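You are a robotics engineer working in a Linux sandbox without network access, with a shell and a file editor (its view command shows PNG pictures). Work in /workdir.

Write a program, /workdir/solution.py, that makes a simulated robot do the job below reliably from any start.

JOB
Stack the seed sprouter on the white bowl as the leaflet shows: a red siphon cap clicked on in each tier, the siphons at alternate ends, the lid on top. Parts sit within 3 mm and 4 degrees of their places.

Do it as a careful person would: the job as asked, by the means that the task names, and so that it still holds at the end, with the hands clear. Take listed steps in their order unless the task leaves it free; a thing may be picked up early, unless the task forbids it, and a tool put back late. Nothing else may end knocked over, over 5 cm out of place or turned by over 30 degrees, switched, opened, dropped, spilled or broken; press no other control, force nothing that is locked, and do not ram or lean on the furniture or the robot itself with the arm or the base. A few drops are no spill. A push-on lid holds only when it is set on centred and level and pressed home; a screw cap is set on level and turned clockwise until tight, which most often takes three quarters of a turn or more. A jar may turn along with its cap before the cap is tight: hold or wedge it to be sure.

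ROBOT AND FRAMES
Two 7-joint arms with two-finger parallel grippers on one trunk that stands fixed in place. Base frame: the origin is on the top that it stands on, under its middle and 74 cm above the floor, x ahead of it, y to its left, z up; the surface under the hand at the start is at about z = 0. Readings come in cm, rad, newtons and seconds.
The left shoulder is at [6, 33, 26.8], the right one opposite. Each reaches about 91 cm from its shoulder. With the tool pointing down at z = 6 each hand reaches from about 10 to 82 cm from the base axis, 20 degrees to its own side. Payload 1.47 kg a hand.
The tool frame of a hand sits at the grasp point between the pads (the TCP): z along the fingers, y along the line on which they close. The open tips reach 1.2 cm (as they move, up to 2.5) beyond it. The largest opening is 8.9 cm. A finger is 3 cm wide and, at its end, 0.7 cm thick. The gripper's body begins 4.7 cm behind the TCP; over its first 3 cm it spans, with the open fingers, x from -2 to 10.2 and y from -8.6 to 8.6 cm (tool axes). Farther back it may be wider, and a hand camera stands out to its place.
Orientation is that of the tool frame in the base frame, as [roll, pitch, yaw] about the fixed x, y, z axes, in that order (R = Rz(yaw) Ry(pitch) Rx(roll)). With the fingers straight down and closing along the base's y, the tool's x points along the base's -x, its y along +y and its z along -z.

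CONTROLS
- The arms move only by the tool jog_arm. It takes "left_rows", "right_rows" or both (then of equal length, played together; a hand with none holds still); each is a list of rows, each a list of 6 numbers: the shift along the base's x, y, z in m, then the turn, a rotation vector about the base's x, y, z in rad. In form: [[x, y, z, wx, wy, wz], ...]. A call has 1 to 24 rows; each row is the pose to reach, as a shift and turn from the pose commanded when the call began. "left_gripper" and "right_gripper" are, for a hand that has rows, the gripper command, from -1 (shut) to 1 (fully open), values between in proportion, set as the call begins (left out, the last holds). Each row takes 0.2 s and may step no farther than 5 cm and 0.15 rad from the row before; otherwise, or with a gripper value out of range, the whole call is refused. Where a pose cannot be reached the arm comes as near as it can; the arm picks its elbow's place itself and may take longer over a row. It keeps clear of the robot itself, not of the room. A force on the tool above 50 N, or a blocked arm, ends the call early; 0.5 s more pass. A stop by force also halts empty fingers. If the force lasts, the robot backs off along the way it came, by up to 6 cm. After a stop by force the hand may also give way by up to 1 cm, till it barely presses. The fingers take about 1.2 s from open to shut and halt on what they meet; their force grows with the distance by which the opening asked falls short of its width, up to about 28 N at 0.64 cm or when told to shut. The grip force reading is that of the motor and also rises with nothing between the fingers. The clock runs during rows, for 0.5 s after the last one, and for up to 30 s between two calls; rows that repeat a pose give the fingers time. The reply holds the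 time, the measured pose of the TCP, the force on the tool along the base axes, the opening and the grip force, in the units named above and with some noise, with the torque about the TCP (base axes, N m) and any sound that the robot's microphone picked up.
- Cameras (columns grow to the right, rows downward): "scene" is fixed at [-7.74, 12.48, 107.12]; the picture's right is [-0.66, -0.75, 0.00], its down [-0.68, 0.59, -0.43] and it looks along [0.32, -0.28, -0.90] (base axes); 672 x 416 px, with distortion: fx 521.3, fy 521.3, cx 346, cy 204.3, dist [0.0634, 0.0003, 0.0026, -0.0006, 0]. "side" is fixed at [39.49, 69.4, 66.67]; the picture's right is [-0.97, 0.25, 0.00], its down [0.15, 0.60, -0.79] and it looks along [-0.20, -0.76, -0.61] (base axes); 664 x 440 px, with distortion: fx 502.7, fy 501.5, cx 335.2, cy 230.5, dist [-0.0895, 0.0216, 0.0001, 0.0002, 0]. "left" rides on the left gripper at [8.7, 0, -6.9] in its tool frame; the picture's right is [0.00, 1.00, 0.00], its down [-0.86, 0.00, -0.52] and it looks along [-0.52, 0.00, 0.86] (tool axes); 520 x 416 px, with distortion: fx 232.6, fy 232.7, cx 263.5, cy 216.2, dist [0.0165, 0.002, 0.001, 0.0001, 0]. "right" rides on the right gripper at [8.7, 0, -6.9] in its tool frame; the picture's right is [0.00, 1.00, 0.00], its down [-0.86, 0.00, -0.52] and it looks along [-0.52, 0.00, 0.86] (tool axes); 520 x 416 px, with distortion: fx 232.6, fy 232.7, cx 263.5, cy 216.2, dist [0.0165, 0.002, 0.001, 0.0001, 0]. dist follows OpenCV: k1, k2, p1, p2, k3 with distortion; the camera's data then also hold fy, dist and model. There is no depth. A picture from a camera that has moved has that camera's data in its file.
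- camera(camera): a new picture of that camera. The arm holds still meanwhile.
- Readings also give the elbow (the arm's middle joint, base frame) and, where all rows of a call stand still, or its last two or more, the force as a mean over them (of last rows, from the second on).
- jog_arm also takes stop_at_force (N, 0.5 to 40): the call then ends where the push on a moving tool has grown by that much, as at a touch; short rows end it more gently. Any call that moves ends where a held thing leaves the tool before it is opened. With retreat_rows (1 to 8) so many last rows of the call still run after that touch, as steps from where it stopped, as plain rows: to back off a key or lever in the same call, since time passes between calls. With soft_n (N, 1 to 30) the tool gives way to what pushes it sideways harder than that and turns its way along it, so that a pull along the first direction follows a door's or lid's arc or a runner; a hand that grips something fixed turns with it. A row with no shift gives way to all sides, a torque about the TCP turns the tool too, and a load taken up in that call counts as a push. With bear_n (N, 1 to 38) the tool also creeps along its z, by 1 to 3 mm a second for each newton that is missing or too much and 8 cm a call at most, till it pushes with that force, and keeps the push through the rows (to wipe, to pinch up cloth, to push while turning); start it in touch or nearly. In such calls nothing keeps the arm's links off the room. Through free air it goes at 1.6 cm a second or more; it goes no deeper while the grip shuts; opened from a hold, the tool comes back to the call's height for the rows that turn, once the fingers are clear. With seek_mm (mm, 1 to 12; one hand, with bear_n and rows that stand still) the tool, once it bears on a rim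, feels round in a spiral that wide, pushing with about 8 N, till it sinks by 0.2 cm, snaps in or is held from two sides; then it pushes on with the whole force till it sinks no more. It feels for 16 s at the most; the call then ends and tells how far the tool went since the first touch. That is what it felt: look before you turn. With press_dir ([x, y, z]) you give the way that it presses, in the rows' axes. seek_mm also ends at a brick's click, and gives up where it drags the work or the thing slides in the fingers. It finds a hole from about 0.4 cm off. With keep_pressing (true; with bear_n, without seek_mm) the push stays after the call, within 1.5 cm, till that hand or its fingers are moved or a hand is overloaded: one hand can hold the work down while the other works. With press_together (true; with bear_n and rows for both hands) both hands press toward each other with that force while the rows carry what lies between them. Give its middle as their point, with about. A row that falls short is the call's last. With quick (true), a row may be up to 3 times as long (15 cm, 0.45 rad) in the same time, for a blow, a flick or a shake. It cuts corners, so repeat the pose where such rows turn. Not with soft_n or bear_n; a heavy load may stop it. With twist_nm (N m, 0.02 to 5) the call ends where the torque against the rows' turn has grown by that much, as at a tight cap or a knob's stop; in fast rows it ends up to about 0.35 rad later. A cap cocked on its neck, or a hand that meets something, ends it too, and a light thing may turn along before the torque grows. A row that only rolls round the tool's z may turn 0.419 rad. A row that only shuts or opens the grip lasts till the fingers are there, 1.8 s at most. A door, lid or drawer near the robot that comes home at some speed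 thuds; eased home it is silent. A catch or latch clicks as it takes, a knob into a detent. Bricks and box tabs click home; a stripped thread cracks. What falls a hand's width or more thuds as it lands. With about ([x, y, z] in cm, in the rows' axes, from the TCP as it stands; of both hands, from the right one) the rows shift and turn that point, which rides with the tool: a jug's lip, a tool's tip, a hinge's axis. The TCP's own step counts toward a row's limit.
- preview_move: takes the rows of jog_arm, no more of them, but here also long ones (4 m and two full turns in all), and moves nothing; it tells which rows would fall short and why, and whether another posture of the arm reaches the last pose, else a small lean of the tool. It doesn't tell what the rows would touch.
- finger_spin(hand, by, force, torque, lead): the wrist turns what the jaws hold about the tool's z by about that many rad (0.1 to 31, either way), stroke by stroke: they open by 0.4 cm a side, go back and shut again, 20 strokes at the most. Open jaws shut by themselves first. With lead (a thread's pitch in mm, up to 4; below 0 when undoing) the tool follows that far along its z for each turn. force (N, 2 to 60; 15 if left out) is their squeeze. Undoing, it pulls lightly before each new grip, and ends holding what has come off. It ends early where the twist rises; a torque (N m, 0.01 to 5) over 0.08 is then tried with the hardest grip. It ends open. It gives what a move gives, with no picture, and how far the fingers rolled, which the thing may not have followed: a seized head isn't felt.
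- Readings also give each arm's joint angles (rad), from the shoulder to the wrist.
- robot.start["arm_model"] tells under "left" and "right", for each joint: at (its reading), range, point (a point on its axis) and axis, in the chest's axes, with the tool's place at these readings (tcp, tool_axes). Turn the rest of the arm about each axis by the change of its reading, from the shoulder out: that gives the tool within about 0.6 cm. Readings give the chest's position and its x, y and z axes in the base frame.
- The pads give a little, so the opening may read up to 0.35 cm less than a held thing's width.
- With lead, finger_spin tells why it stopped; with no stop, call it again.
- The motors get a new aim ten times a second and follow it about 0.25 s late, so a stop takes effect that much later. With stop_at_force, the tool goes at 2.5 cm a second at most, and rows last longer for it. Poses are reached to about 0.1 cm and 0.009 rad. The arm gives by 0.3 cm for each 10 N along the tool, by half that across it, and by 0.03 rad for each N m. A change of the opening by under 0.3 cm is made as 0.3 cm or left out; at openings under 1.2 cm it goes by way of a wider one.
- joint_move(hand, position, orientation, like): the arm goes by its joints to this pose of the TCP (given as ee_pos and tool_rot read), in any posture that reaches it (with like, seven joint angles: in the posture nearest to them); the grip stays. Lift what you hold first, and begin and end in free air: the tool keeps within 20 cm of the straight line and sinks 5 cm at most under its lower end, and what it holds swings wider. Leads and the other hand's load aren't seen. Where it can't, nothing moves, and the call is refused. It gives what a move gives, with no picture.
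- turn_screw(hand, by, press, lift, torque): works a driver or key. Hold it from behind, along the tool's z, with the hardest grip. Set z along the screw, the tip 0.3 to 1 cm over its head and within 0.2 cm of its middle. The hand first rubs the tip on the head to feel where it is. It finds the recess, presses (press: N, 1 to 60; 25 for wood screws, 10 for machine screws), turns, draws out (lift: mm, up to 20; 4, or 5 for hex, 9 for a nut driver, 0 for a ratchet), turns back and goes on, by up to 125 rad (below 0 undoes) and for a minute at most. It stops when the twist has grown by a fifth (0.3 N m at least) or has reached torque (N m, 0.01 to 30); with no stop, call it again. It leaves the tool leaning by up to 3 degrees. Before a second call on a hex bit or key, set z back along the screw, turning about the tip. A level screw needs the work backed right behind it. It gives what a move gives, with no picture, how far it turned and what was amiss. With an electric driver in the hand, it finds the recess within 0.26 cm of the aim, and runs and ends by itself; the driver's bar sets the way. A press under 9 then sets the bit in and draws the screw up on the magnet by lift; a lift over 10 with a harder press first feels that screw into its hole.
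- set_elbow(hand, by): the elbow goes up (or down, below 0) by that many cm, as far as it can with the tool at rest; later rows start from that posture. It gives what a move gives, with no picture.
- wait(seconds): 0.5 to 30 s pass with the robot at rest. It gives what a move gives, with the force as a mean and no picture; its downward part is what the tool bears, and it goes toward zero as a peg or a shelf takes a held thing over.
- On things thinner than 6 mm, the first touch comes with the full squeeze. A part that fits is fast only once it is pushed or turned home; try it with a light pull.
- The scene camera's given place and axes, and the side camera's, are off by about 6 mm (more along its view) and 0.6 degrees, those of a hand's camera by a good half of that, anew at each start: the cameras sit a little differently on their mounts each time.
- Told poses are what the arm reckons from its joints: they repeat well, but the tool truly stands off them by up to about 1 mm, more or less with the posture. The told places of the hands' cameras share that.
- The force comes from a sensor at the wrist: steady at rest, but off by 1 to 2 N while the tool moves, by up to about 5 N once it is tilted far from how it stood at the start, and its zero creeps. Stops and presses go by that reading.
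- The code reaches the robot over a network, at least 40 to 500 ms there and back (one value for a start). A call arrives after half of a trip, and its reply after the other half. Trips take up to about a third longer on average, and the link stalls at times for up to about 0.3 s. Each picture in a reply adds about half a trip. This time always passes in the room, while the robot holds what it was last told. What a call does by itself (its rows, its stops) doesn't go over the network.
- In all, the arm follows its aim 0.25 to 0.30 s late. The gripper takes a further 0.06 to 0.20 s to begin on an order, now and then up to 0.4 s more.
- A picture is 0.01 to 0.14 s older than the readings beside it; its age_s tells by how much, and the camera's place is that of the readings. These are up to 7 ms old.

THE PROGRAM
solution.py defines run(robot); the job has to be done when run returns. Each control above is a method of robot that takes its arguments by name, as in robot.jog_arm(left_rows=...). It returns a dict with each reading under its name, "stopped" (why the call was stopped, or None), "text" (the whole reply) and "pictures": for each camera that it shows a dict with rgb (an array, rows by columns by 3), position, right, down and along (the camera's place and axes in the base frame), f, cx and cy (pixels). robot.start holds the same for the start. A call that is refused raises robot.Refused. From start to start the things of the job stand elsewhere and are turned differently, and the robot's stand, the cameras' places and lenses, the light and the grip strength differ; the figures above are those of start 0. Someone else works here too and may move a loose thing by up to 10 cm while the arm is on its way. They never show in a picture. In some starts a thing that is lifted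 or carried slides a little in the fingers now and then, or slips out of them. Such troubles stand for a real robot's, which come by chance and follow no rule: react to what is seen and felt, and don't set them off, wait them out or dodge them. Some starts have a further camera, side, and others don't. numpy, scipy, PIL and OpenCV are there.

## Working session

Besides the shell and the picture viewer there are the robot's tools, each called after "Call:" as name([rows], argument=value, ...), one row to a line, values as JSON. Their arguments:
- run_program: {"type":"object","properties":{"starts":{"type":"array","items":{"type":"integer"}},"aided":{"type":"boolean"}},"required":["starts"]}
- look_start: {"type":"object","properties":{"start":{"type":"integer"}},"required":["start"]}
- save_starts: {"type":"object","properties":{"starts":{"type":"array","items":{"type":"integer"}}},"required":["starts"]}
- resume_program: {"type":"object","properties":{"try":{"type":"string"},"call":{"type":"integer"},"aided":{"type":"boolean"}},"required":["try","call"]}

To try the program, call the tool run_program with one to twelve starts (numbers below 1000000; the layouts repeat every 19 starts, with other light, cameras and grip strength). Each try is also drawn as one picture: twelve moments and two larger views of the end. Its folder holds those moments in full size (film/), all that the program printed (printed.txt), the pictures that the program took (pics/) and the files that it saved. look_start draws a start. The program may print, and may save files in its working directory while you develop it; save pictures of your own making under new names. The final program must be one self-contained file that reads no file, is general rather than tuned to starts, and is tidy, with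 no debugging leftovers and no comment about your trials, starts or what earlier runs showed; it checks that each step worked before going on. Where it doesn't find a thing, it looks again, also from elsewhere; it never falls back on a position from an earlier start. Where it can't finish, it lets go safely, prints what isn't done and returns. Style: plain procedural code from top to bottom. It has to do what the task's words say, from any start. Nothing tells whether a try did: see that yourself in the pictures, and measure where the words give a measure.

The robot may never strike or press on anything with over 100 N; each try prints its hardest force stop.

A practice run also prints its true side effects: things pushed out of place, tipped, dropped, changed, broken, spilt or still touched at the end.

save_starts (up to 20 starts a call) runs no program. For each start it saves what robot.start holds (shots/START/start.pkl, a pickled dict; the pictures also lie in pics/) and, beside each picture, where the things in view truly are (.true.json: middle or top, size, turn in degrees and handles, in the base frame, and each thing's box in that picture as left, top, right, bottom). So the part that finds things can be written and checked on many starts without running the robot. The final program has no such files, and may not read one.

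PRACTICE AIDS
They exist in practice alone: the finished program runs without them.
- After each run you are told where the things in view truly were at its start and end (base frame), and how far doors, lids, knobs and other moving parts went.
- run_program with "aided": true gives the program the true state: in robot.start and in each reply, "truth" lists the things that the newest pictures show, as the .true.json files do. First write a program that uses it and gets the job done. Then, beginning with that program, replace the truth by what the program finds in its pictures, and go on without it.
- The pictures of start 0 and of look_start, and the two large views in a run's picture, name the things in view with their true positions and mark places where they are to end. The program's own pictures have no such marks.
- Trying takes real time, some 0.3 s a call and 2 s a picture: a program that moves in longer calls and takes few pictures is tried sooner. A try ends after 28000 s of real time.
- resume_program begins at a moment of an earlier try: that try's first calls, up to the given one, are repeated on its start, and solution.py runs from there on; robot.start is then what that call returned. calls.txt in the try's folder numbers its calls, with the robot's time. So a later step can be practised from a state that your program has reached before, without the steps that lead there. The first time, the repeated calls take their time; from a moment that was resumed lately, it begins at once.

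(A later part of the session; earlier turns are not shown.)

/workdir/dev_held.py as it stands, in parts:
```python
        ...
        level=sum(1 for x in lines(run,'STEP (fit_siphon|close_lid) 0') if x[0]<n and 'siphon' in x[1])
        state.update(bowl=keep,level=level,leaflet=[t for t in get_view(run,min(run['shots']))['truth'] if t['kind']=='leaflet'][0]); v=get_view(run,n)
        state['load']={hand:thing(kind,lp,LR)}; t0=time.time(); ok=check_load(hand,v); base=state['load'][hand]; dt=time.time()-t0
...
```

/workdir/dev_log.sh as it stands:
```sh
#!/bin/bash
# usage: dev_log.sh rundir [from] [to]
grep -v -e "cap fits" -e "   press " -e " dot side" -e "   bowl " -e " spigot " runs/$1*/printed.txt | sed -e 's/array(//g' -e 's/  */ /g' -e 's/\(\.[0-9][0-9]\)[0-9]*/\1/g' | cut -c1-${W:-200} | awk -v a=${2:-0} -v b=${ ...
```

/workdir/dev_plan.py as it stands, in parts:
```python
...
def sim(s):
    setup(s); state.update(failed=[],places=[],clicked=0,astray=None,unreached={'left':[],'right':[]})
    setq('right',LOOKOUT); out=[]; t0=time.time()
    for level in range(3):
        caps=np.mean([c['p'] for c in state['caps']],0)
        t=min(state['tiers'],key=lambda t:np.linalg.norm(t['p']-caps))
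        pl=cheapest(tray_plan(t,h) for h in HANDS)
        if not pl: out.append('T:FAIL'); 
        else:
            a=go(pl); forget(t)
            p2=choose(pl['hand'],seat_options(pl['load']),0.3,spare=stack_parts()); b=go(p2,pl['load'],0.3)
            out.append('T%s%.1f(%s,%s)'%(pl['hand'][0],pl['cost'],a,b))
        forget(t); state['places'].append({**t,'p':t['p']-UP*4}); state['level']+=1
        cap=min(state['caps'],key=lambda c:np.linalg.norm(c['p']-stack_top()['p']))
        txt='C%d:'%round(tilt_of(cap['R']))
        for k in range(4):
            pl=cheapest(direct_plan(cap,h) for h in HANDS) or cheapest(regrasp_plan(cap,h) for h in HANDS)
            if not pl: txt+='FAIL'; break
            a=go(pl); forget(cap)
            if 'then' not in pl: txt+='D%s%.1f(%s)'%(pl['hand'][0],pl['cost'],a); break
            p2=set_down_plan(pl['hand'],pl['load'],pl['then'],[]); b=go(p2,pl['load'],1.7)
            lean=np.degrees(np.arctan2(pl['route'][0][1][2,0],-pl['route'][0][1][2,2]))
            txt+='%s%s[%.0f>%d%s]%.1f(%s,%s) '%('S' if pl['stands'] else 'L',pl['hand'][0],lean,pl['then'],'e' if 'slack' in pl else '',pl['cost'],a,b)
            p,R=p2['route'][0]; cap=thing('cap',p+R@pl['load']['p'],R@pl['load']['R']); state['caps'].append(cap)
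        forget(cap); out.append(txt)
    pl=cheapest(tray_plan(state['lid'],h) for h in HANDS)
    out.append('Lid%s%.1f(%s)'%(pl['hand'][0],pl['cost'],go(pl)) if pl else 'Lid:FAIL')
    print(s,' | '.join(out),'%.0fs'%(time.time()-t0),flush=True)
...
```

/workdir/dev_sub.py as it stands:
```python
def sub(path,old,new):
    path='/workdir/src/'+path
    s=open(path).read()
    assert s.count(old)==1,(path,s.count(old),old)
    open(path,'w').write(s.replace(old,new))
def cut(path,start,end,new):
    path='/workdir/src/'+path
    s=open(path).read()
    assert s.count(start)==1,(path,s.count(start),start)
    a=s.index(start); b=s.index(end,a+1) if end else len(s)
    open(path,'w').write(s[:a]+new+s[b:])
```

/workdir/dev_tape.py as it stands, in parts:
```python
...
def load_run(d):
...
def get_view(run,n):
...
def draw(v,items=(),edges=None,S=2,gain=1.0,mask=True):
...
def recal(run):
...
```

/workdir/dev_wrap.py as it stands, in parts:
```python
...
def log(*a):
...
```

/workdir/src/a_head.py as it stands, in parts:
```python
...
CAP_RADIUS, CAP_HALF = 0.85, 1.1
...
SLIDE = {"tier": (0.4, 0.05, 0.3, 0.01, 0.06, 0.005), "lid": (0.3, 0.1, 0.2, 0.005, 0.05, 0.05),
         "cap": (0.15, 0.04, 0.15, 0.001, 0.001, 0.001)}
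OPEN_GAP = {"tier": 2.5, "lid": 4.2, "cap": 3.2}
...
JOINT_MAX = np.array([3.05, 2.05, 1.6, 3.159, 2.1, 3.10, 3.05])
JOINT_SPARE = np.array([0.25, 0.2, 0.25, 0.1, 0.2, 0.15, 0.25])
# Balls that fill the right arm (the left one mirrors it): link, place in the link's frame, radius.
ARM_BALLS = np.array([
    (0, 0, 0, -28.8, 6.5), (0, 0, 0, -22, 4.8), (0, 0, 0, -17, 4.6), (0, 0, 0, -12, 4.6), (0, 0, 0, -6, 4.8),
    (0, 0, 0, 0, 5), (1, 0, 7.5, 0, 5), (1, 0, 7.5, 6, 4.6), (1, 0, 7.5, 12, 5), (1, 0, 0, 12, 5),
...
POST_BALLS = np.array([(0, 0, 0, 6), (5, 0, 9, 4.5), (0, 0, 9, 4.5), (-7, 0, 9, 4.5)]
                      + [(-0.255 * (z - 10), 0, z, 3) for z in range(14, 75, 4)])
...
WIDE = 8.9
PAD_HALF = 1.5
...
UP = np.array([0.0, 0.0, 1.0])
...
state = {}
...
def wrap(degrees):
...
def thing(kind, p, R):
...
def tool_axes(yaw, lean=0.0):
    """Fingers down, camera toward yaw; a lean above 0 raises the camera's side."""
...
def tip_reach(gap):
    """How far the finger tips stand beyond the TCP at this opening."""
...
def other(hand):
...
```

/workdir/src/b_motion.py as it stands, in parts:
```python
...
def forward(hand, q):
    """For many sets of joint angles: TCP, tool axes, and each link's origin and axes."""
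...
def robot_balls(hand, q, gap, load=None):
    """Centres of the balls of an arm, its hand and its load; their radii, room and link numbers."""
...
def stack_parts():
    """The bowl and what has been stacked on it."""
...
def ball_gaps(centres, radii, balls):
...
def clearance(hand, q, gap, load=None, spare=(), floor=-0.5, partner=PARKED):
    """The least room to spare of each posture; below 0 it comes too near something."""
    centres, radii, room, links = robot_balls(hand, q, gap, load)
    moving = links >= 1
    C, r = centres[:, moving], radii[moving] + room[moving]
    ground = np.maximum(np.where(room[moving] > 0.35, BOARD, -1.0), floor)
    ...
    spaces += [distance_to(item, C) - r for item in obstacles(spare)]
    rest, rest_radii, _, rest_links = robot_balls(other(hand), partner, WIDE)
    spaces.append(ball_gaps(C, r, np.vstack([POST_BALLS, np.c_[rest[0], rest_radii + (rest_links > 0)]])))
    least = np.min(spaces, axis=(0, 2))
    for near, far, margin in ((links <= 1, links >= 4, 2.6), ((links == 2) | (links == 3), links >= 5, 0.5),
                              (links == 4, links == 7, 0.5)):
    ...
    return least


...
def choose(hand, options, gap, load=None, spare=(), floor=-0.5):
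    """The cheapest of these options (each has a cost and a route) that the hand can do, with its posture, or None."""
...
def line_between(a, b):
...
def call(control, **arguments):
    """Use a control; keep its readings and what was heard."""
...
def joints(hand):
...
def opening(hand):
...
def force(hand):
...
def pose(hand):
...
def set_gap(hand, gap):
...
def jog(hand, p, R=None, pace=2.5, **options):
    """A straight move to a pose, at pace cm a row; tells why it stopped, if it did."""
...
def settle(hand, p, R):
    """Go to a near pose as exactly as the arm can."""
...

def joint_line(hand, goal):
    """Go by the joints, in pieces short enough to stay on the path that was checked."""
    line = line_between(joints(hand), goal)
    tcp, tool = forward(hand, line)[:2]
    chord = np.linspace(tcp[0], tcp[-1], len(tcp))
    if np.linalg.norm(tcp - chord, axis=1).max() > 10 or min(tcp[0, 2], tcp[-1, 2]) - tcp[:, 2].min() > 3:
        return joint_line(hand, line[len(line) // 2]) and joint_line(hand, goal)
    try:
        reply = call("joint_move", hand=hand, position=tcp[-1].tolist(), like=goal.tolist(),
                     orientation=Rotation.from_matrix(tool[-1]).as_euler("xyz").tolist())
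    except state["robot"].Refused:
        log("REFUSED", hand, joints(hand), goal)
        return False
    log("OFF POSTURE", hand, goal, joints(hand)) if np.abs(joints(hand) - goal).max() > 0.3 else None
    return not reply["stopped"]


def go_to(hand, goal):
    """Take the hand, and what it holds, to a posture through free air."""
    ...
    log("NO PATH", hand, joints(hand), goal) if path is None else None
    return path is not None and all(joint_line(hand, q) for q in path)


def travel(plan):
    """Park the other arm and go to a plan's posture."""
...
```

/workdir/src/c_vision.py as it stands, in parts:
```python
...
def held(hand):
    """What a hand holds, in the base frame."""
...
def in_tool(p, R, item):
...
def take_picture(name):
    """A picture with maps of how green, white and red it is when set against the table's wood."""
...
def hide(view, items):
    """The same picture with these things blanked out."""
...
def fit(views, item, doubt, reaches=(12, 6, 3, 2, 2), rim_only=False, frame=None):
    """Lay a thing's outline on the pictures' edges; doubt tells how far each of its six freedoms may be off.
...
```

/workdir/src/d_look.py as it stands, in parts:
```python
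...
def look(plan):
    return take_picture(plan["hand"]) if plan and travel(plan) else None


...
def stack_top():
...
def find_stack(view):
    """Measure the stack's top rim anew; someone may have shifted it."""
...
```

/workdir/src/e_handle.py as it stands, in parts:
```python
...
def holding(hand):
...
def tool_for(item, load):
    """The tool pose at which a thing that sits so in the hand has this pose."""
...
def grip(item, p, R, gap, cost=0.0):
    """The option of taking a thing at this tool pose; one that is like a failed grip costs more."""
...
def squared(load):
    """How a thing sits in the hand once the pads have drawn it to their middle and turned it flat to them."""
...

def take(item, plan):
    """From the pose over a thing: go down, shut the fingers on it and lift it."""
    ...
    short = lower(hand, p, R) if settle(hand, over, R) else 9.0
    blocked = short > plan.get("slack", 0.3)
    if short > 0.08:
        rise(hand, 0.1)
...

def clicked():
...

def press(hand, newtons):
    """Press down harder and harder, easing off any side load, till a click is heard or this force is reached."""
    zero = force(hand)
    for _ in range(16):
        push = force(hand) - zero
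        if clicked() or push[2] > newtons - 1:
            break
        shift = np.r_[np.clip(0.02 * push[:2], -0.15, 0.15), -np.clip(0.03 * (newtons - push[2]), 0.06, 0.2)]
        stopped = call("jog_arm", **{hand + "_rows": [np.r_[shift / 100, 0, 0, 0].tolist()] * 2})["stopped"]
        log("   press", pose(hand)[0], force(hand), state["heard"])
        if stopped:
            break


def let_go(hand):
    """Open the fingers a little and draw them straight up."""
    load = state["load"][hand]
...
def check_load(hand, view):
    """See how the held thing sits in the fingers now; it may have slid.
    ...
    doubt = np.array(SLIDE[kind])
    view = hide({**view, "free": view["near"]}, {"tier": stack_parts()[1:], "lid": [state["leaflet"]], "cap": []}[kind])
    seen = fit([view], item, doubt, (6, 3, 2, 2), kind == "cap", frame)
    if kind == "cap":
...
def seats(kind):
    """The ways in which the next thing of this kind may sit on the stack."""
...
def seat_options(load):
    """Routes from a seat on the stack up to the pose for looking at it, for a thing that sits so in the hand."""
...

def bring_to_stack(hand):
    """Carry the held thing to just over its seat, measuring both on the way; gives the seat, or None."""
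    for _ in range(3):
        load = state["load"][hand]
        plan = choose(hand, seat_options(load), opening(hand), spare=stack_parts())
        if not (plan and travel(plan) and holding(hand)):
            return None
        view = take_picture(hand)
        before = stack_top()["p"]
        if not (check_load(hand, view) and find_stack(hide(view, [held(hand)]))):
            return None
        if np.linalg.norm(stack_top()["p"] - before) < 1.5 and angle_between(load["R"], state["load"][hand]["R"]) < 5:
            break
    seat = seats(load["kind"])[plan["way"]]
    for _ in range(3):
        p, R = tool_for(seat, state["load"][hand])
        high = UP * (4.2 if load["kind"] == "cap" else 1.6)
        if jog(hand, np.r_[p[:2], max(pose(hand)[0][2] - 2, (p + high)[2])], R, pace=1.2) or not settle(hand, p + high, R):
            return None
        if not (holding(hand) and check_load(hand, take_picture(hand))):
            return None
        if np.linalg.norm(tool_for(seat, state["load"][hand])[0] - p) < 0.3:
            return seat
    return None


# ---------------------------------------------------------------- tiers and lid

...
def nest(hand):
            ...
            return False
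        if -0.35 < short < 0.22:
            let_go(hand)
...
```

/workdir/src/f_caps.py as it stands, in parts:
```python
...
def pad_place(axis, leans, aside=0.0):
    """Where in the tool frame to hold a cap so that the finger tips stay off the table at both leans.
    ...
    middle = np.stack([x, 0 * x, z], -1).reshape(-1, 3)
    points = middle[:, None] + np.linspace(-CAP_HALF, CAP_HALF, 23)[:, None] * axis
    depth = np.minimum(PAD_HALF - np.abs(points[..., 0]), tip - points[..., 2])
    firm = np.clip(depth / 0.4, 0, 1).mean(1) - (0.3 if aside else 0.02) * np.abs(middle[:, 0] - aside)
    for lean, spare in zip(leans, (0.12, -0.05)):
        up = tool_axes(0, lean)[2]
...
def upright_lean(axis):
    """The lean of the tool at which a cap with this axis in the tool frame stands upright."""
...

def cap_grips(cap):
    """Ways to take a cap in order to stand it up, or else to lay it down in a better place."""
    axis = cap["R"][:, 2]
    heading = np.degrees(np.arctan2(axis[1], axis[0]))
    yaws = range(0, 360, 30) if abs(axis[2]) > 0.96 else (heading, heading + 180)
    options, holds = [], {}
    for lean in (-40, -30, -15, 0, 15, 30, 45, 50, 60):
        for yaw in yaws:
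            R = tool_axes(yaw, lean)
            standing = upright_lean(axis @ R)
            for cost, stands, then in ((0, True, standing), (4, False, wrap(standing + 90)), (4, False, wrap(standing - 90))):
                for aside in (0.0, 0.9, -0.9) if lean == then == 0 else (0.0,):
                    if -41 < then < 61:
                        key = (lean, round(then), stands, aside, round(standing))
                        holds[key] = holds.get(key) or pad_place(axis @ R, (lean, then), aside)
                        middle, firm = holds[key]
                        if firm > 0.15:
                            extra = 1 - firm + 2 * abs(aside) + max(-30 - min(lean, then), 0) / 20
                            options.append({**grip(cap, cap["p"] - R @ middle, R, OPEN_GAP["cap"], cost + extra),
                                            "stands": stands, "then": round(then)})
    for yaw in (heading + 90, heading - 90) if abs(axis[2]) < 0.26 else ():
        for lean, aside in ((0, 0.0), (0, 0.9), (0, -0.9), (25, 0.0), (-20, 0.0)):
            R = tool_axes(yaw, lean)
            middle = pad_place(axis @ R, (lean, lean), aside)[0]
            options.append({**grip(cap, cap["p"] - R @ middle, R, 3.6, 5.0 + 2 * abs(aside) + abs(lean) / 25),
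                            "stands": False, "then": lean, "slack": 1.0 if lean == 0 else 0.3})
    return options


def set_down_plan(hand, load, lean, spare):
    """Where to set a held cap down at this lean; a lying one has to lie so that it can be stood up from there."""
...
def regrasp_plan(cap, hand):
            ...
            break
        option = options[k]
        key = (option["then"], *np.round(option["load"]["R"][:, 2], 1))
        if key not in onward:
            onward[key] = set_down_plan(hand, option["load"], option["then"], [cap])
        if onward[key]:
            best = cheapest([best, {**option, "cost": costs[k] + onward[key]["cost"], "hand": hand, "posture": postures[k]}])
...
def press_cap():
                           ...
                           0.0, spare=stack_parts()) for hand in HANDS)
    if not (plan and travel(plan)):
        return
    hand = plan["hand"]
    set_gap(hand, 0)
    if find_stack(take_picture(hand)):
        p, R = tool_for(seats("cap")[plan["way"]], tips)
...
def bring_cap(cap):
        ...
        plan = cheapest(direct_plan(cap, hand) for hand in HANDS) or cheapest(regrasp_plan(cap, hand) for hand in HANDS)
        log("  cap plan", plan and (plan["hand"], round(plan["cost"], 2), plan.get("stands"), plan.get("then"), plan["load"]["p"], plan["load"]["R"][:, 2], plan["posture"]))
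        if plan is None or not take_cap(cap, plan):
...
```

```bash
cd /workdir && sed -i "s/leaflet=\[t for t in get_view(run,min(run\['shots'\]))\['truth'\] if t\['kind'\]=='leaflet'\]\[0\]); v=get_view(run,n)/leaflet=[true_thing(t) for s in run['shots'].values() for t in s['truth'] if 'leaflet' in t['name']][0])/" dev_held.py && python dev_held.py 015_start5 015_start20 015_start23 015_start38 | sed -e 's/  */ /g' | cut -c1-220
```

```text
5 64 tier True in hand [-0.1 -4.85 0.3 ] shift [-0.12 0.01 -0.07] turn [ 0.19 0.33 -0.06] found 0.99 0.09 | true [-0.08 -4.84 0.3 ] | 0.00 - 0.00 0.00 0.01 0.02 0.0s
5 70 tier True in hand [-0.09 -4.85 0.3 ] shift [-0.11 0.01 -0.07] turn [ 0.27 0.35 -0.08] found 0.98 0.09 | true [-0.09 -4.87 0.28] | 0.01 0.01 0.01 0.01 0.01 0.01 0.0s
5 106 cap True cap in hand [-0.11 0. -0.08] found 1.0 | true [0.12 0.03 2.16] | 0.13 0.23 0.08 0.51 0.40 0.46 0.0s
5 112 cap True cap in hand [-0.12 0.01 -0.09] found 1.0 | true [0.12 0. 2.11] | 0.21 0.21 - 0.15 0.41 0.33 0.0s
5 161 tier True in hand [-0.09 -4.85 0.48] shift [-0.08 0.01 0.03] turn [-0.06 0.04 0.02] found 1.0 0.1 | true [-0.12 -4.84 0.53] | 0.01 0.02 0.01 0.02 0.01 0.00 0.0s
5 166 tier True in hand [-0.1 -4.86 0.48] shift [-0.09 0. 0.03] turn [-0.03 -0.06 0.01] found 0.79 0.12 | true [-0.08 -4.79 0.55] | 0.01 0.00 - 0.01 0.01 - 0.2s
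5 233 cap True cap in hand [-0.18 0.01 -0.14] found 1.0 | true [ 0.04 -0.01 2. ] | 0.51 - - 0.67 0.03 0.01 0.0s
5 239 cap True cap in hand [-0.18 0.01 -0.13] found 1.0 | true [0.07 0. 2.03] | 0.34 0.24 - 0.06 - 0.01 0.0s
5 285 tier True in hand [-0.07 -4.87 0.43] shift [-0.05 -0.01 0.02] turn [ 0.01 -0.23 0.03] found 1.0 0.1 | true [-0. -4.81 0.44] | 0.02 0.00 - 0.03 0.00 - 0.0s
5 291 tier True in hand [-0.07 -4.86 0.42] shift [-0.05 0. 0.01] turn [-0.01 -0.14 -0.01] found 1.0 0.11 | true [-0.03 -4.92 0.49] | 0.02 - 0.00 0.00 0.00 0.00 0.0s
5 422 cap True cap in hand [-0.03 0. -0.02] found 1.0 | true [0.09 0.02 2.28] | 0.31 0.09 0.10 0.10 0.19 0.18 0.0s
5 428 cap True cap in hand [-0.04 0. -0.03] found 1.0 | true [0.1 0.06 2.21] | - - 0.25 - - 0.24 0.0s
5 480 lid True in hand [-0.12 -0.03 2.83] shift [-0.12 -0.03 -0.02] turn [0. 0.11 0.17] found 0.69 0.04 | true [-0.02 0. 2.72] | 0.00 0.00 0.00 0.01 0.01 0.00 0.2s
5 486 lid True in hand [-0.1 -0.02 2.82] shift [-0.1 -0.02 -0.03] turn [ 0.01 -0.15 0.21] found 0.91 0.03 | true [ 0.01 -0.01 2.8 ] | 0.00 0.00 0.01 0.00 0.00 0.00 0.1s
20 65 tier True in hand [ 0.1 -4.85 0.41] shift [ 0.05 0.01 -0.08] turn [0.02 0.09 0.02] found 1.0 0.08 | true [ 0.09 -4.88 0.4 ] | 0.00 0.00 0.00 0.00 0.00 0.01 0.0s
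20 70 tier True in hand [ 0.1 -4.85 0.43] shift [ 0.05 0.01 -0.06] turn [0.15 0.23 0.08] found 0.98 0.08 | true [ 0.11 -4.94 0.38] | 0.01 0.01 0.01 0.01 0.01 0.01 0.0s
20 164 cap True cap in hand [-0.16 0.01 -0.11] found 1.0 | true [-0.02 -0.02 2.19] | 0.05 - 0.22 - - - 0.0s
20 167 cap True cap in hand [-0.15 0.01 -0.1 ] found 1.0 | true [-0.11 0.03 2.21] | - 0.22 0.33 0.52 0.35 0.16 0.0s
20 173 cap True cap in hand [-0.15 0.01 -0.11] found 1.0 | true [-0.07 -0.09 2.14] | 0.13 0.15 - - 0.25 0.14 0.0s
20 222 tier True in hand [0.07 4.85 0.44] shift [ 0.09 -0.01 -0.03] turn [-0.03 -0.04 0.16] found 0.88 0.11 | true [0.11 4.83 0.46] | 0.01 - 0.00 - - 0.00 0.0s
20 228 tier True in hand [0.05 4.85 0.43] shift [ 0.07 -0.01 -0.04] turn [0.01 0.06 0.04] found 0.93 0.11 | true [0.13 4.87 0.5 ] | 0.16 0.01 0.05 0.01 0.01 0.01 0.1s
20 260 cap True cap in hand [-0. 0.01 -0. ] found 1.0 | true [0.17 0.01 2.27] | 0.14 - - 0.02 - 0.38 0.0s
20 266 cap True cap in hand [-0. 0. -0.] found 1.0 | true [0.09 0. 2.33] | 0.27 0.03 - - 0.23 - 0.0s
20 312 tier True in hand [ 0.04 -4.85 0.35] shift [ 0.06 0.01 -0.04] turn [-0.02 0.22 0.05] found 0.85 0.1 | true [-0.01 -4.89 0.36] | 0.01 0.01 0.02 0.01 0.02 0.02 0.1s
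20 318 tier True in hand [ 0.2 -4.84 0.34] shift [ 0.22 0.02 -0.05] turn [-0.02 0.06 -0.11] found 0.97 0.11 | true [ 0.04 -4.88 0.36] | 0.03 0.03 0.15 0.03 0.02 - 0.1s
20 379 cap True cap in hand [-0.03 -0. -0.02] found 1.0 | true [0.09 0.03 2.15] | - 0.14 0.41 0.30 0.27 0.00 0.0s
20 385 cap True cap in hand [-0.04 -0. -0.02] found 1.0 | true [0.13 0.04 2.22] | 0.09 - 0.41 - 0.16 0.12 0.0s
20 490 lid True in hand [-0.06 0.01 2.89] shift [-0.08 0.01 0.05] turn [-0.06 -0.13 -0.33] found 1.0 0.12 | true [ 0.03 -0.02 2.75] | 0.14 0.15 0.05 0.08 0.06 0.04 0.0s
20 496 lid True in hand [-0.02 0.07 2.8 ] shift [-0.04 0.07 -0.04] turn [-0.09 0.04 -0.36] found 1.0 0.04 | true [-0.02 0.06 2.73] | 0.00 0.01 0.01 0.10 0.00 0.00 0.0s
20 505 lid True in hand [-0.08 0.01 2.89] shift [-0.1 0.01 0.05] turn [-0.06 -0.68 -0.31] found 1.0 0.12 | true [-0.03 -0. 2.77] | 0.02 0.07 0.12 0.01 0.04 0.22 0.0s
20 511 lid True in hand [-0.04 0.08 2.8 ] shift [-0.06 0.08 -0.04] turn [-0.09 -0.52 -0.42] found 1.0 0.04 | true [ 0. -0.03 2.75] | 0.00 0.01 0.00 0.01 0.01 0.01 0.0s
23 68 tier True in hand [-0.02 -4.85 0.42] shift [ 0.02 0.01 -0.07] turn [ 0.08 -0.35 0.11] found 0.97 0.08 | true [ 0.06 -4.87 0.35] | 0.00 0.00 0.00 0.01 0.01 0.00 0.0s
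23 74 tier True in hand [-0.02 -4.83 0.41] shift [ 0.02 0.03 -0.08] turn [ 0.1 -0.35 0.04] found 0.98 0.08 | true [ 0.01 -4.81 0.34] | 0.01 0.00 0.00 0.00 0.00 0.01 0.0s
23 132 cap True cap in hand [-0.1 -0.01 -0.07] found 1.0 | true [-0. 0.02 2.23] | 0.37 0.30 0.54 0.22 - - 0.0s
23 135 cap True cap in hand [-0.08 0.01 -0.05] found 1.0 | true [-0.01 -0.07 2.23] | - 0.23 0.37 0.03 0.36 0.09 0.0s
23 174 cap True cap in hand [-0.06 0.01 -0.04] found 1.0 | true [ 0.15 -0.01 2.17] | 0.43 - 0.06 0.22 - 0.02 0.0s
23 180 cap True cap in hand [-0.05 0.01 -0.04] found 1.0 | true [ 0.15 -0.01 2.14] | 0.22 0.14 - - 0.66 0.07 0.0s
23 227 tier True in hand [-0.01 4.85 0.38] shift [ 0.01 -0.01 -0.09] turn [ 0.1 -0.23 -0.11] found 0.97 0.11 | true [0.03 4.84 0.39] | 0.03 0.01 0.01 - 0.02 0.03 0.0s
23 233 tier True in hand [-0.01 4.87 0.41] shift [ 0.01 0.01 -0.06] turn [-0.04 -0.23 -0.03] found 0.95 0.11 | true [-0.01 4.84 0.43] | - 0.16 - 0.31 0.28 0.01 0.0s
23 290 cap True cap in hand [-0.08 -0.01 -0.06] found 1.0 | true [-0.1 -0.07 2.29] | 0.26 0.46 0.19 0.03 - - 0.0s
23 293 cap True cap in hand [-0.1 -0. -0.07] found 1.0 | true [-0.14 -0.02 2.34] | - 0.05 0.43 0.14 - 0.12 0.0s
23 330 cap True cap in hand [-0.08 0.02 -0.06] found 1.0 | true [ 0.06 -0.04 2.14] | 0.46 0.02 0.45 0.53 0.22 0.50 0.0s
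23 335 cap True cap in hand [-0.07 0.01 -0.06] found 1.0 | true [ 0.07 -0.02 2.19] | 0.04 0.30 - 0.51 0.26 0.19 0.0s
23 455 tier True in hand [-0.4 -4.87 0.68] shift [-0.39 -0.01 0.26] turn [ 0.14 0.71 -0.11] found 1.0 0.11 | true [-0.32 -4.83 0.65] | 0.01 - - - 0.02 0.04 0.2s
23 492 tier True in hand [ 0.04 -4.86 0.36] shift [ 0.01 -0. -0.03] turn [ 0.07 -0.1 -0.03] found 1.0 0.1 | true [ 0.08 -4.8 0.31] | 0.00 0.02 0.02 0.00 0.00 0.01 0.0s
23 498 tier True in hand [ 0.04 -4.85 0.35] shift [ 0.01 0.01 -0.04] turn [ 0.02 0.02 -0.1 ] found 1.0 0.11 | true [ 0.08 -4.87 0.31] | - - 0.01 0.00 - 0.01 0.0s
38 66 tier True in hand [-0.04 4.87 0.37] shift [ 0.01 0.01 -0.07] turn [-0.05 0.23 0.13] found 0.66 0.08 | true [-0.04 4.82 0.43] | 0.00 0.03 0.01 0.06 0.01 0.02 0.3s
38 72 tier True in hand [-0.03 4.87 0.36] shift [ 0.02 0.01 -0.08] turn [-0.02 0.47 0.09] found 0.84 0.07 | true [-0.03 4.84 0.4 ] | 0.01 0.22 0.22 0.22 0.22 0.22 0.2s
38 366 cap True cap in hand [-0.09 0. -0.07] found 1.0 | true [-0.02 -0.02 2.33] | - 0.35 - - - 0.08 0.0s
38 372 cap True cap in hand [-0.09 0.01 -0.07] found 1.0 | true [ 0.03 -0.05 2.28] | - 0.15 0.16 - 0.08 0.06 0.0s
38 493 tier True in hand [0.09 4.85 0.47] shift [ 0.04 -0.01 -0.05] turn [0.01 0.38 0.07] found 0.67 0.12 | true [0.15 4.86 0.47] | - - - - - - 0.2s
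38 528 tier True in hand [ 0.12 -4.85 0.38] shift [ 0.15 0.01 -0.14] turn [ 0.09 0.21 -0.04] found 0.84 0.11 | true [-0.13 -4.85 0.33] | 0.02 - - 0.05 0.27 0.27 0.2s
38 534 tier True in hand [ 0.08 -4.85 0.38] shift [ 0.11 0.01 -0.14] turn [ 0.06 0.29 -0.07] found 0.85 0.12 | true [-0.12 -4.89 0.33] | - 0.03 - 0.21 0.01 0.02 0.0s
38 587 cap True cap in hand [-0.03 0. -0.02] found 1.0 | true [ 0.09 -0.05 2.25] | 0.05 0.54 0.39 0.12 0.33 0.44 0.0s
38 593 cap True cap in hand [-0.04 0. -0.03] found 1.0 | true [ 0. -0.04 2.31] | 0.14 0.05 0.35 0.27 0.32 0.41 0.0s
38 639 tier True in hand [ 0.02 -4.86 0.57] shift [0.02 0. 0.04] turn [-0.05 0.24 0.04] found 1.0 0.11 | true [-0.1 -4.82 0.47] | 0.00 0.15 - 1.75 0.03 0.01 0.0s
38 645 tier True in hand [ 0.02 -4.85 0.56] shift [0.02 0.01 0.03] turn [-0.06 0.22 -0.03] found 1.0 0.11 | true [-0.01 -4.84 0.52] | - - - 0.18 0.02 0.00 0.0s
```

```bash
cd /workdir && cat > dev_x.py <<'EOF'
from dev_tape import *
import dev_env
dev_env.log=lambda *a:None
ims=[]
for name,n,lp in (('015_start20',318,[-0.02,-4.86,0.39]),('015_start38',534,[-0.03,-4.86,0.5]),('015_start38',493,[0.05,4.86,0.5]),('015_start38',66,[-0.05,4.86,0.44])):
    run=recal(load_run(name))
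    v=get_view(run,n); p,R=pose(v['name'])
    it=thing('tier',p+R@np.array(lp),R@np.diag([1,-1,-1.]))
    v={**v,'free':v['near']}
    s=fit([v],it,SLIDE['tier'],(6,3,2,2),False,(p,R)); print(in_tool(p,R,s)['p'],s['found'])
    ims.append(draw(v,[it],s['edges'][0],S=2,mask=True,gain=1.2))
im=np.vstack([np.hstack(ims[:2]),np.hstack(ims[2:])]); cv2.imwrite('v/t.png',cv2.resize(im,None,fx=0.75,fy=0.75,interpolation=cv2.INTER_AREA))
EOF
python dev_x.py; ./dev_log.sh 015_start38 525 545
```

```text
[ 0.05 -4.86  0.37] 0.8928571428571429
[-0.13 -4.81  0.35] 0.8888888888888888
[0.08 4.86 0.48] 0.5072463768115942
[-0.04  4.87  0.37] 0.6629213483146067
[528 739s] in hand [-0.08 -4.85 0.49] shift [-0.05 0.01 -0.03] turn [ 0.17 0.28 -0.17] found 0.72 0.1 ERR [-0.06 -0.02 -0.16] yaw 0 tilt 0
[528 739s] stack [23.33 -9.06 8.1 ] -171.83 shift [ 0.01 -0.03 0.04] found 0.91 0.03 tilt 0.04 ERR [-0.07 0.04 -0.1 ] yaw 0 tilt 0
[534 745s] in hand [-0.06 -4.82 0.43] shift [ 0.02 0.03 -0.06] turn [-0.08 0.18 0.21] found 0.89 0.1 ERR [-0.08 0.06 -0.1 ] yaw 0 tilt 0
[539 751s] lowered [0.03 0.06 0.4 ] [ 0.4 -0.2 0. ] True
[539 751s] nest 0.0 [-0.02, 0.05, -0.03]
[544 757s] on stack tier [0.04 0.04 0.02] yaw -0.11 tilt 0.28 found 1.0 0.04 ERR [-0.03 -0.01 -0.08] yaw 0 tilt 0
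[544 757s] STEP fit_siphon 0 level 2
```

View /workdir/v/t.png

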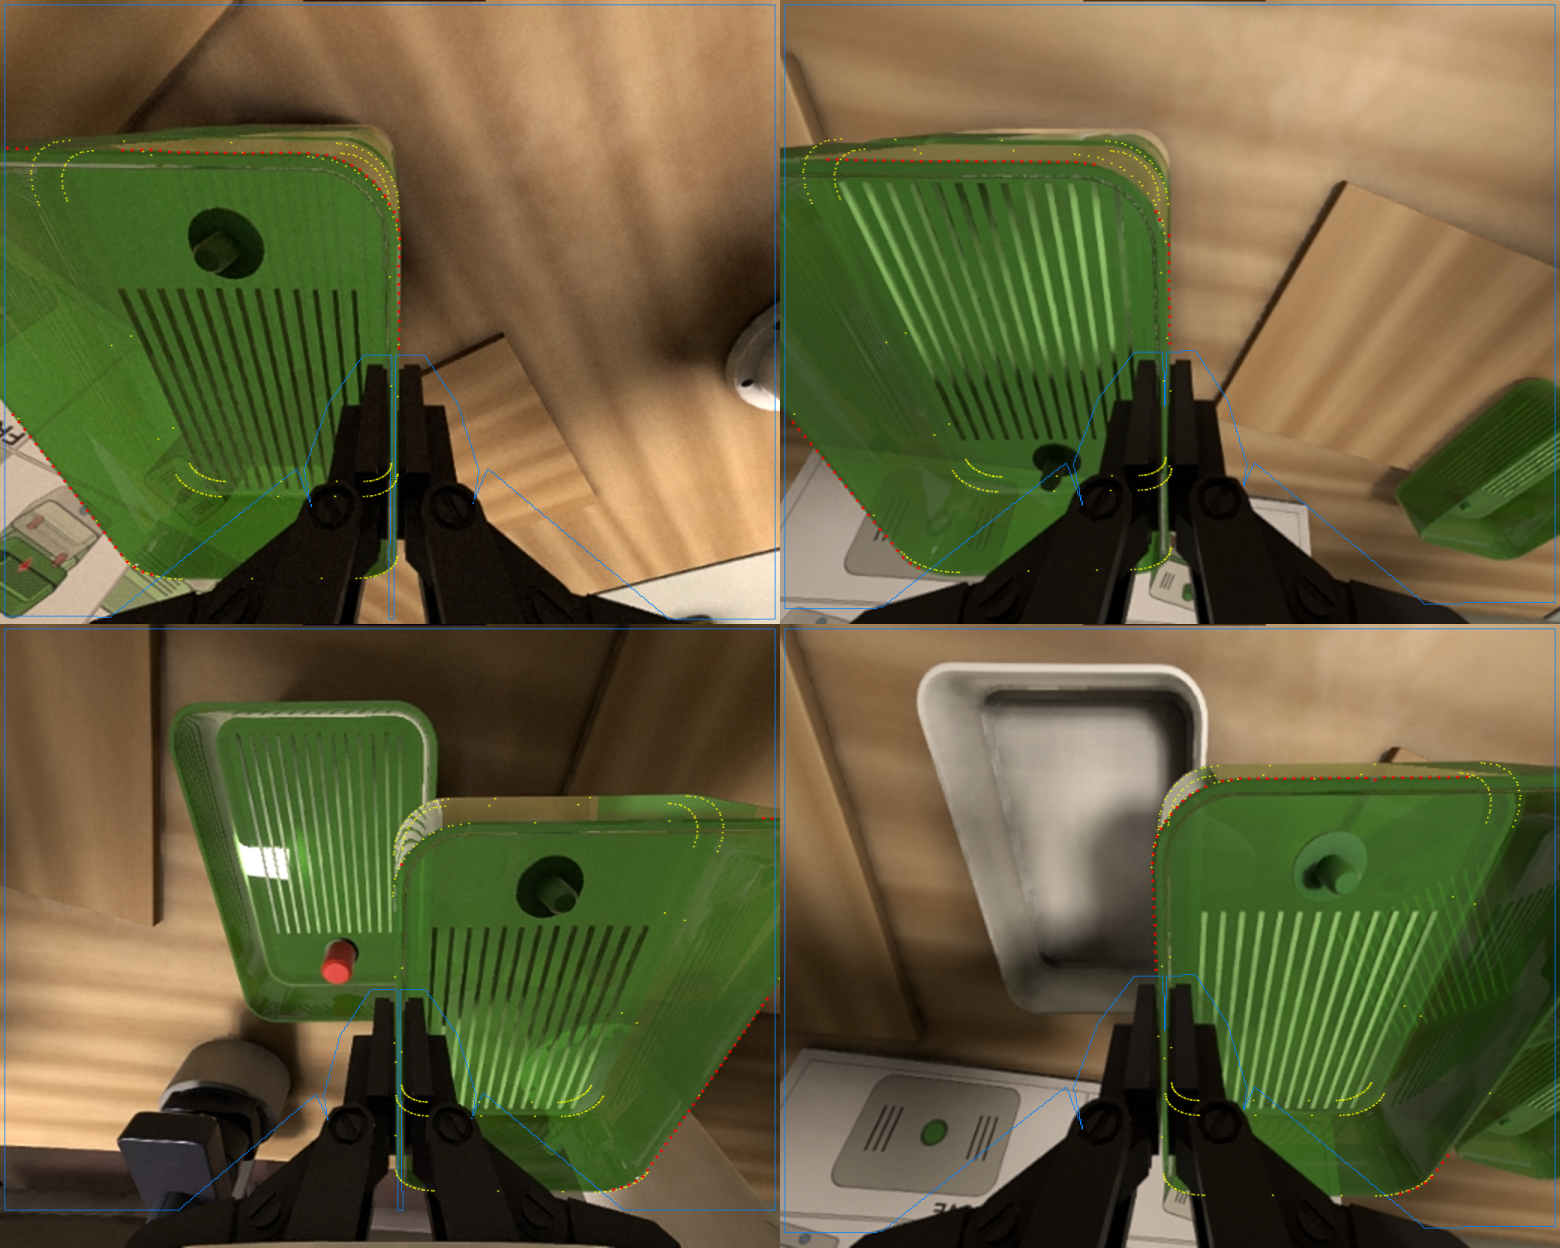

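```bash
cd /workdir && python - <<'EOF'
from dev_sub import *
sub('e_handle.py','''    view = hide({**view, "free": view["near"]}, {"tier": stack_parts()[1:], "lid": [state["leaflet"]], "cap": []}[kind])
''','''    view = hide({**view, "free": view["near"]}, [state["leaflet"]] * (kind == "lid"))
''')
cut('e_handle.py','def bring_to_stack(hand):','# ---------------------------------------------------------------- tiers and lid','''def bring_to_stack(hand):
    """Carry the held thing to just over its seat, measuring both on the way; gives the seat, or None."""
    load = state["load"][hand]
    for _ in range(3):
        plan = choose(hand, seat_options(load), opening(hand), spare=stack_parts())
        before = stack_top()["p"]
        if not (plan and travel(plan) and holding(hand) and find_stack(hide(take_picture(hand), [held(hand)]))):
            return None
        if np.linalg.norm(stack_top()["p"] - before) < 1.5:
            break
    seat = seats(load["kind"])[plan["way"]]
    for _ in range(3):
        p, R = tool_for(seat, state["load"][hand])
        over = p + UP * (4.2 if load["kind"] == "cap" else 2.6)
        if jog(hand, np.r_[p[:2], max(pose(hand)[0][2] - 2, over[2])], R, pace=1.2) or not settle(hand, over, R):
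            return None
        if not (holding(hand) and check_load(hand, take_picture(hand))):
            return None
        if np.linalg.norm(tool_for(seat, state["load"][hand])[0] - p) < 0.3:
            return seat
    return None


''')
sub('e_handle.py','if -0.35 < short < 0.22:','if -0.3 < short < 0.33:')
cut('e_handle.py','def press(hand, newtons):','def let_go','''def press(hand, newtons):
    """Press down harder and harder, easing off any side load, till a click is heard or this force is reached."""
    zero, way = force(hand), [np.zeros(3)]
    for _ in range(16):
        push = force(hand) - zero
        if clicked() or push[2] > newtons - 1:
            break
        shift = np.r_[np.clip(0.02 * push[:2], -0.15, 0.15), -np.clip(0.03 * (newtons - push[2]), 0.06, 0.2)]
        if call("jog_arm", **{hand + "_rows": [np.r_[shift / 100, 0, 0, 0].tolist()] * 2})["stopped"]:
            return
        way.append(way[-1] + shift)
        log("   press", pose(hand)[0], force(hand), state["heard"])
    call("jog_arm", **{hand + "_rows": [np.r_[(step - way[-1]) / 100, 0, 0, 0].tolist() for step in way[::-1]]})


''')
# grips that were stopped short
sub('e_handle.py','''    blocked = short > plan.get("slack", 0.3)
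''','''    now = in_tool(*pose(hand), item)
    blocked = short > 0.3 and not (item["kind"] == "cap" and short < 1.2 and firmness(now["p"], now["R"][:, 2]) > 0.14)
''')
sub('e_handle.py','''def take(item, plan):''','''def firmness(middle, axis):
    """How well the pads cover a cap with this middle and axis in the tool frame, from 0 to 1."""
    points = middle[..., None, :] + np.linspace(-CAP_HALF, CAP_HALF, 23)[:, None] * axis
    by_ends = 0.65 * (abs(axis[1]) > 0.7)
    depth = np.minimum(PAD_HALF - np.abs(points[..., 0]), tip_reach(2 * CAP_RADIUS) + by_ends - points[..., 2])
    return np.clip(depth / 0.4, 0, 1).mean(-1)


def take(item, plan):''')
sub('f_caps.py','''    points = middle[:, None] + np.linspace(-CAP_HALF, CAP_HALF, 23)[:, None] * axis
    depth = np.minimum(PAD_HALF - np.abs(points[..., 0]), tip - points[..., 2])
    firm = np.clip(depth / 0.4, 0, 1).mean(1) - (0.3 if aside else 0.02) * np.abs(middle[:, 0] - aside)
''','''    firm = firmness(middle, axis) - (0.3 if aside else 0.02) * np.abs(middle[:, 0] - aside) - 0.02 * middle[:, 2] + 0.04
''')
# looking with open fingers
sub('d_look.py','''    return take_picture(plan["hand"]) if plan and travel(plan) else None
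''','''    if not (plan and travel(plan)):
        return None
    set_gap(plan["hand"], WIDE)
    return take_picture(plan["hand"])
''')
# margins
sub('a_head.py','(0, 0, 0, -28.8, 6.5)','(0, 0, 0, -28.8, 5.0)')
sub('a_head.py','JOINT_SPARE = np.array([0.25, 0.2, 0.25, 0.1, 0.2, 0.15, 0.25])','JOINT_SPARE = np.array([0.25, 0.35, 0.25, 0.14, 0.2, 0.15, 0.25])\nSELF_ROOM = 3.6             # the robot keeps this far from its own links')
sub('b_motion.py','''    rest, rest_radii, _, rest_links = robot_balls(other(hand), partner, WIDE)
    spaces.append(ball_gaps(C, r, np.vstack([POST_BALLS, np.c_[rest[0], rest_radii + (rest_links > 0)]])))
''','''    rest, rest_radii = robot_balls(other(hand), partner, WIDE)[:2]
    spaces.append(ball_gaps(C, radii[moving] + SELF_ROOM, np.vstack([POST_BALLS, np.c_[rest[0], rest_radii]])))
''')
sub('b_motion.py','(links <= 1, links >= 4, 2.6)','(links <= 1, links >= 4, SELF_ROOM)')
cut('b_motion.py','def joint_line(hand, goal):','def go_to','''def joint_line(hand, goal):
    """Go by the joints, in pieces short enough to stay on the path that was checked."""
    line = line_between(joints(hand), goal)
    tcp, tool = forward(hand, line)[:2]
    chord = np.linspace(tcp[0], tcp[-1], len(tcp))
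    if np.linalg.norm(tcp - chord, axis=1).max() < 10 and min(tcp[0, 2], tcp[-1, 2]) - tcp[:, 2].min() < 3:
        try:
            return not call("joint_move", hand=hand, position=tcp[-1].tolist(), like=goal.tolist(),
                            orientation=Rotation.from_matrix(tool[-1]).as_euler("xyz").tolist())["stopped"]
        except state["robot"].Refused:
            log("REFUSED", hand, joints(hand), goal)
            if len(line) <= 8:
                return not jog(hand, tcp[-1], tool[-1], pace=1.5) and np.linalg.norm(pose(hand)[0] - tcp[-1]) < 0.6
    return joint_line(hand, line[len(line) // 2]) and joint_line(hand, goal)


''')
sub('b_motion.py','''    return path is not None and all(joint_line(hand, q) for q in path)
''','''    done = path is not None and all(joint_line(hand, q) for q in path)
    log("OFF POSTURE", hand, goal, joints(hand)) if done and np.abs(joints(hand) - goal).max() > 0.3 else None
    return done
''')
EOF
grep -n "slack" src/*.py
```

```text
src/f_caps.py:53:                            "stands": False, "then": lean, "slack": 1.0 if lean == 0 else 0.3})
```

```bash
cd /workdir && python - <<'EOF'
from dev_sub import *
sub('e_handle.py','by_ends = 0.65 *','by_ends = 0.35 *')
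sub('f_caps.py',' - 0.02 * middle[:, 2] + 0.04','')
cut('f_caps.py','def cap_grips(cap):','def set_down_plan','''def cap_grips(cap):
    """Ways to take a cap in order to stand it up, or else to lay it down in a better place."""
    axis = cap["R"][:, 2]
    heading = np.degrees(np.arctan2(axis[1], axis[0]))
    ways = [(heading + half, swing) for half in (0, 180) for swing in ((0, 20, -20) if abs(axis[2]) < 0.26 else (0,))]
    options, holds = [], {}
    for lean in (-40, -30, -15, 0, 15, 30, 45, 50, 60):
        for yaw, swing in [(yaw, 0) for yaw in range(0, 360, 30)] if abs(axis[2]) > 0.96 else ways:
            R, between = tool_axes(yaw + swing, lean), axis @ tool_axes(yaw, lean)
            standing = upright_lean(between)
            for cost, then in ((0, standing), (4, wrap(standing + 90)), (4, wrap(standing - 90))):
                for aside in (0.0, 0.9, -0.9) if lean == round(then) == 0 else (0.0,):
                    if -41 < then < 61:
                        key = (lean, round(then), aside, round(standing))
                        holds[key] = holds.get(key) or pad_place(between, (lean, then), aside)
                        middle, firm = holds[key]
                        if firm > 0.15:
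                            extra = 1 - firm + 2 * abs(aside) + max(-30 - min(lean, then), 0) / 20 + abs(swing) / 10
                            options.append({**grip(cap, cap["p"] - R @ middle, R, OPEN_GAP["cap"], cost + extra),
                                            "then": round(then)})
    for lean, aside in ((0, 0), (0, 0.9), (0, -0.9), (15, 0), (30, 0), (45, 0), (60, 0), (-15, 0), (-30, 0), (-40, 0)):
        middle = pad_place(np.array([0.0, 1.0, 0.0]), (lean, lean), aside)[0]
        for yaw in (heading + 90, heading - 90) if abs(axis[2]) < 0.26 else ():
            R = tool_axes(yaw, lean)
            options.append({**grip(cap, cap["p"] - R @ middle, R, 3.6, 5.0 + 2 * abs(aside) + abs(lean) / 40), "then": lean})
    return options


''')
sub('f_caps.py','''        option = options[k]
        key = (option["then"], *np.round(option["load"]["R"][:, 2], 1))
        if key not in onward:
            onward[key] = set_down_plan(hand, option["load"], option["then"], [cap])
''','''        option, load = options[k], squared(options[k]["load"])
        key = (option["then"], *np.round(load["R"][:, 2], 1))
        if key not in onward:
            onward[key] = set_down_plan(hand, load, option["then"], [cap])
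''')
sub('f_caps.py','plan.get("stands"), ','')
EOF
sed -i "s/('S' if pl\['stands'\] else 'L',/('S' if upright_lean(squared(pl['load'])['R'][:,2]).round()==pl['then'] and pl['gap']<3.5 else 'L',/; s/'e' if 'slack' in pl else ''/'e' if pl['gap']>3.5 else 's' if abs(pl['load']['R'][1,2])>0.2 else ''/; s/p2=set_down_plan(pl\['hand'\],pl\['load'\]/pl['load']=squared(pl['load']); p2=set_down_plan(pl['hand'],pl['load']/" dev_plan.py
(OMP_NUM_THREADS=1 python dev_plan.py 0 2 4 6 8 10 12 14 16 18 > /tmp/p1.txt 2>&1 &  OMP_NUM_THREADS=1 python dev_plan.py 1 3 5 7 9 11 13 15 17 > /tmp/p2.txt 2>&1; wait); cat /tmp/p1.txt /tmp/p2.txt | sort -n
```

```text
0 Tr0.8(1,1) | C0:Sr[-30>-30]1.6(2,1) Dl1.2(1) | Tl0.5(1,2) | C90:Sl[60>-30]1.9(2,3) Dl0.4(1) | Tl0.4(1,1) | C90:Ll[-30>-30e]7.3(1,2) Sl[60>-30]1.9(3,3) Dl0.5(1) | Lidr1.0(1) 2s
1 Tr0.7(1,1) | C90:Lr[0>0]4.8(1,1) Sr[50>-40]2.6(2,2) Dr0.3(1) | Tr0.5(1,1) | C0:Dl1.2(1) | Tl0.6(2,1) | C90:Sl[50>-40]2.2(1,3) Dl0.5(1) | Lidr1.1(1) 2s
2 Tr0.2(1,1) | C90:Sl[60>-30]2.5(1,3) Dl0.3(2) | Tl0.4(1,2) | C90:Ll[0>0]4.5(1,1) Sl[-30>60]2.0(2,3) Dl0.5(3) | Tl0.2(1,1) | C180:Ll[-30>60]7.1(2,3) Sl[-30>60]2.3(3,3) Dl0.8(3) | Lidr1.0(1) 2s
3 Tr0.9(1,1) | C90:Lr[0>0]5.3(1,1) Sr[-30>60]2.0(1,3) Dr0.8(3) | Tr0.6(2,2) | C0:Dl1.1(1) | Tl0.3(2,1) | C90:Sl[-30>60]2.9(2,5) Dl0.5(3) | Lidr1.0(1) 2s
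4 Tr0.3(1,1) | C90:Sl[-30>60]2.4(1,2) Dl0.7(3) | Tl0.5(1,2) | C90:Sl[-30>60]1.9(1,3) Dl0.7(3) | Tl0.8(1,2) | C180:Ll[-30>60]6.5(1,2) Sl[-30>60]1.7(3,3) Dl1.0(3) | Lidl0.3(1) 2s
5 Tr0.5(1,1) | C0:Dr0.3(1) | Tr0.3(1,1) | C90:Sr[-30>60]2.5(3,3) Dr0.5(3) | Tl1.5(1,2) | C90:Sl[-30>60]2.1(2,3) Dl0.7(3) | Lidr0.9(1) 1s
6 Tr0.4(1,1) | C90:Sr[-30>60]2.2(2,3) Dr0.5(3) | Tr0.5(2,1) | C90:Sr[-30>60]1.7(2,3) Dr0.5(3) | Tr0.2(1,1) | C90:Sr[-30>60]1.8(1,1) Dr0.5(3) | Lidr0.7(1) 2s
7 Tr0.6(1,1) | C90:Lr[0>0]5.1(2,1) Sr[60>-30]2.6(3,3) Dr0.4(1) | Tr0.3(1,2) | C0:Dl1.2(1) | Tl0.5(2,1) | C90:Sl[-30>60]2.8(2,4) Dl0.8(3) | Lidr0.9(1) 2s
8 Tr0.4(2,1) | C90:Lr[0>0]5.3(1,1) Sr[-30>60]2.8(1,2) Dr0.5(3) | Tr0.5(1,1) | C0:Dl1.1(1) | Tl1.0(1,1) | C90:Sl[60>-30]3.6(2,3) Dl0.5(1) | Lidl0.4(1) 2s
9 Tr0.4(1,1) | C90:Sr[-30>60]2.0(2,3) Dr0.5(3) | Tr0.6(2,2) | C90:Sr[-30>60]2.2(3,2) Dr0.4(3) | Tr0.4(1,1) | C90:Lr[-30>-30]6.3(2,3) Sr[-30>60]2.3(3,3) Dr0.5(3) | Lidr0.5(2) 2s
10 Tr0.3(1,1) | C0:Dl1.2(1) | Tl0.4(1,1) | C90:Ll[15>15]5.0(1,1) Sr[60>-30]2.9(1,3) Dr0.3(1) | Tr0.3(1,1) | C90:Lr[-40>-40]10.0(2,1) Sr[-30>60]3.3(2,3) Dr0.6(3) | Lidr0.4(1) 2s
11 Tr0.5(2,1) | C90:Lr[0>0]4.2(1,1) Sr[-30>60]2.0(1,2) Dr0.6(2) | Tr0.6(1,2) | C0:Dl1.1(1) | Tl0.5(1,2) | C90:Lr[-30>-30]7.7(1,1) Sr[60>-30]1.7(2,2) Dr0.3(1) | Lidr0.8(1) 2s
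12 Tr0.3(1,1) | C0:Dl1.1(1) | Tl0.5(1,1) | C0:Dl0.3(1) | Tl0.3(2,1) | C121:FAIL | Lidl0.5(1) 1s
13 Tr0.9(1,1) | C0:Dr0.7(1) | Tr0.7(1,1) | C90:Sl[-30>60]3.3(1,3) Dl0.5(3) | Tl0.3(1,1) | C90:Sr[-30>60]3.2(1,1) Dr0.6(3) | Lidr0.4(1) 1s
14 Tr0.4(1,1) | C90:Sr[-30>60]2.2(2,2) Dr0.7(3) | Tr0.9(1,1) | C0:Dl1.2(1) | Tl0.4(1,1) | C90:Sl[-30>60]2.2(1,3) Dl0.7(3) | Lidr1.0(1) 1s
15 Tr0.5(1,1) | C90:Sr[60>-30]2.0(3,2) Dr0.3(1) | Tr0.6(1,2) | C90:Lr[-15>-15]5.1(2,1) Sr[-40>50]2.6(2,3) Dr0.5(3) | Tl1.1(1,1) | C90:Sl[-30>60]4.8(1,2) Sl[-15>-15]1.0(3,1) Dr1.1(1) | Lidr0.3(3) 3s
16 Tr0.9(1,1) | C90:Sr[-30>60]5.1(1,2) Dr0.8(3) | Tr0.6(1,2) | C0:Dl1.2(1) | Tl0.4(1,2) | C90:Sr[-30>60]3.4(1,2) Dr0.8(3) | Lidr0.3(1) 1s
17 Tr0.8(1,1) | C90:Sr[-30>60]4.2(2,3) Dr0.7(3) | Tr0.4(1,2) | C0:Dl1.2(1) | Tl0.7(2,1) | C90:Ll[45>45]7.3(2,1) Sl[-30>60]2.3(3,3) Dl0.6(3) | Lidr1.0(1) 2s
18 Tr0.3(1,1) | C90:Sl[-30>60]3.9(1,6) Dl0.6(3) | Tr1.3(1,1) | C0:Dl2.1(1) | Tl1.0(1,1) | C90:Lr[-30>-30]7.0(1,1) Sr[60>-30]1.9(3,2) Dr0.3(1) | Lidr1.0(1) 2s
```

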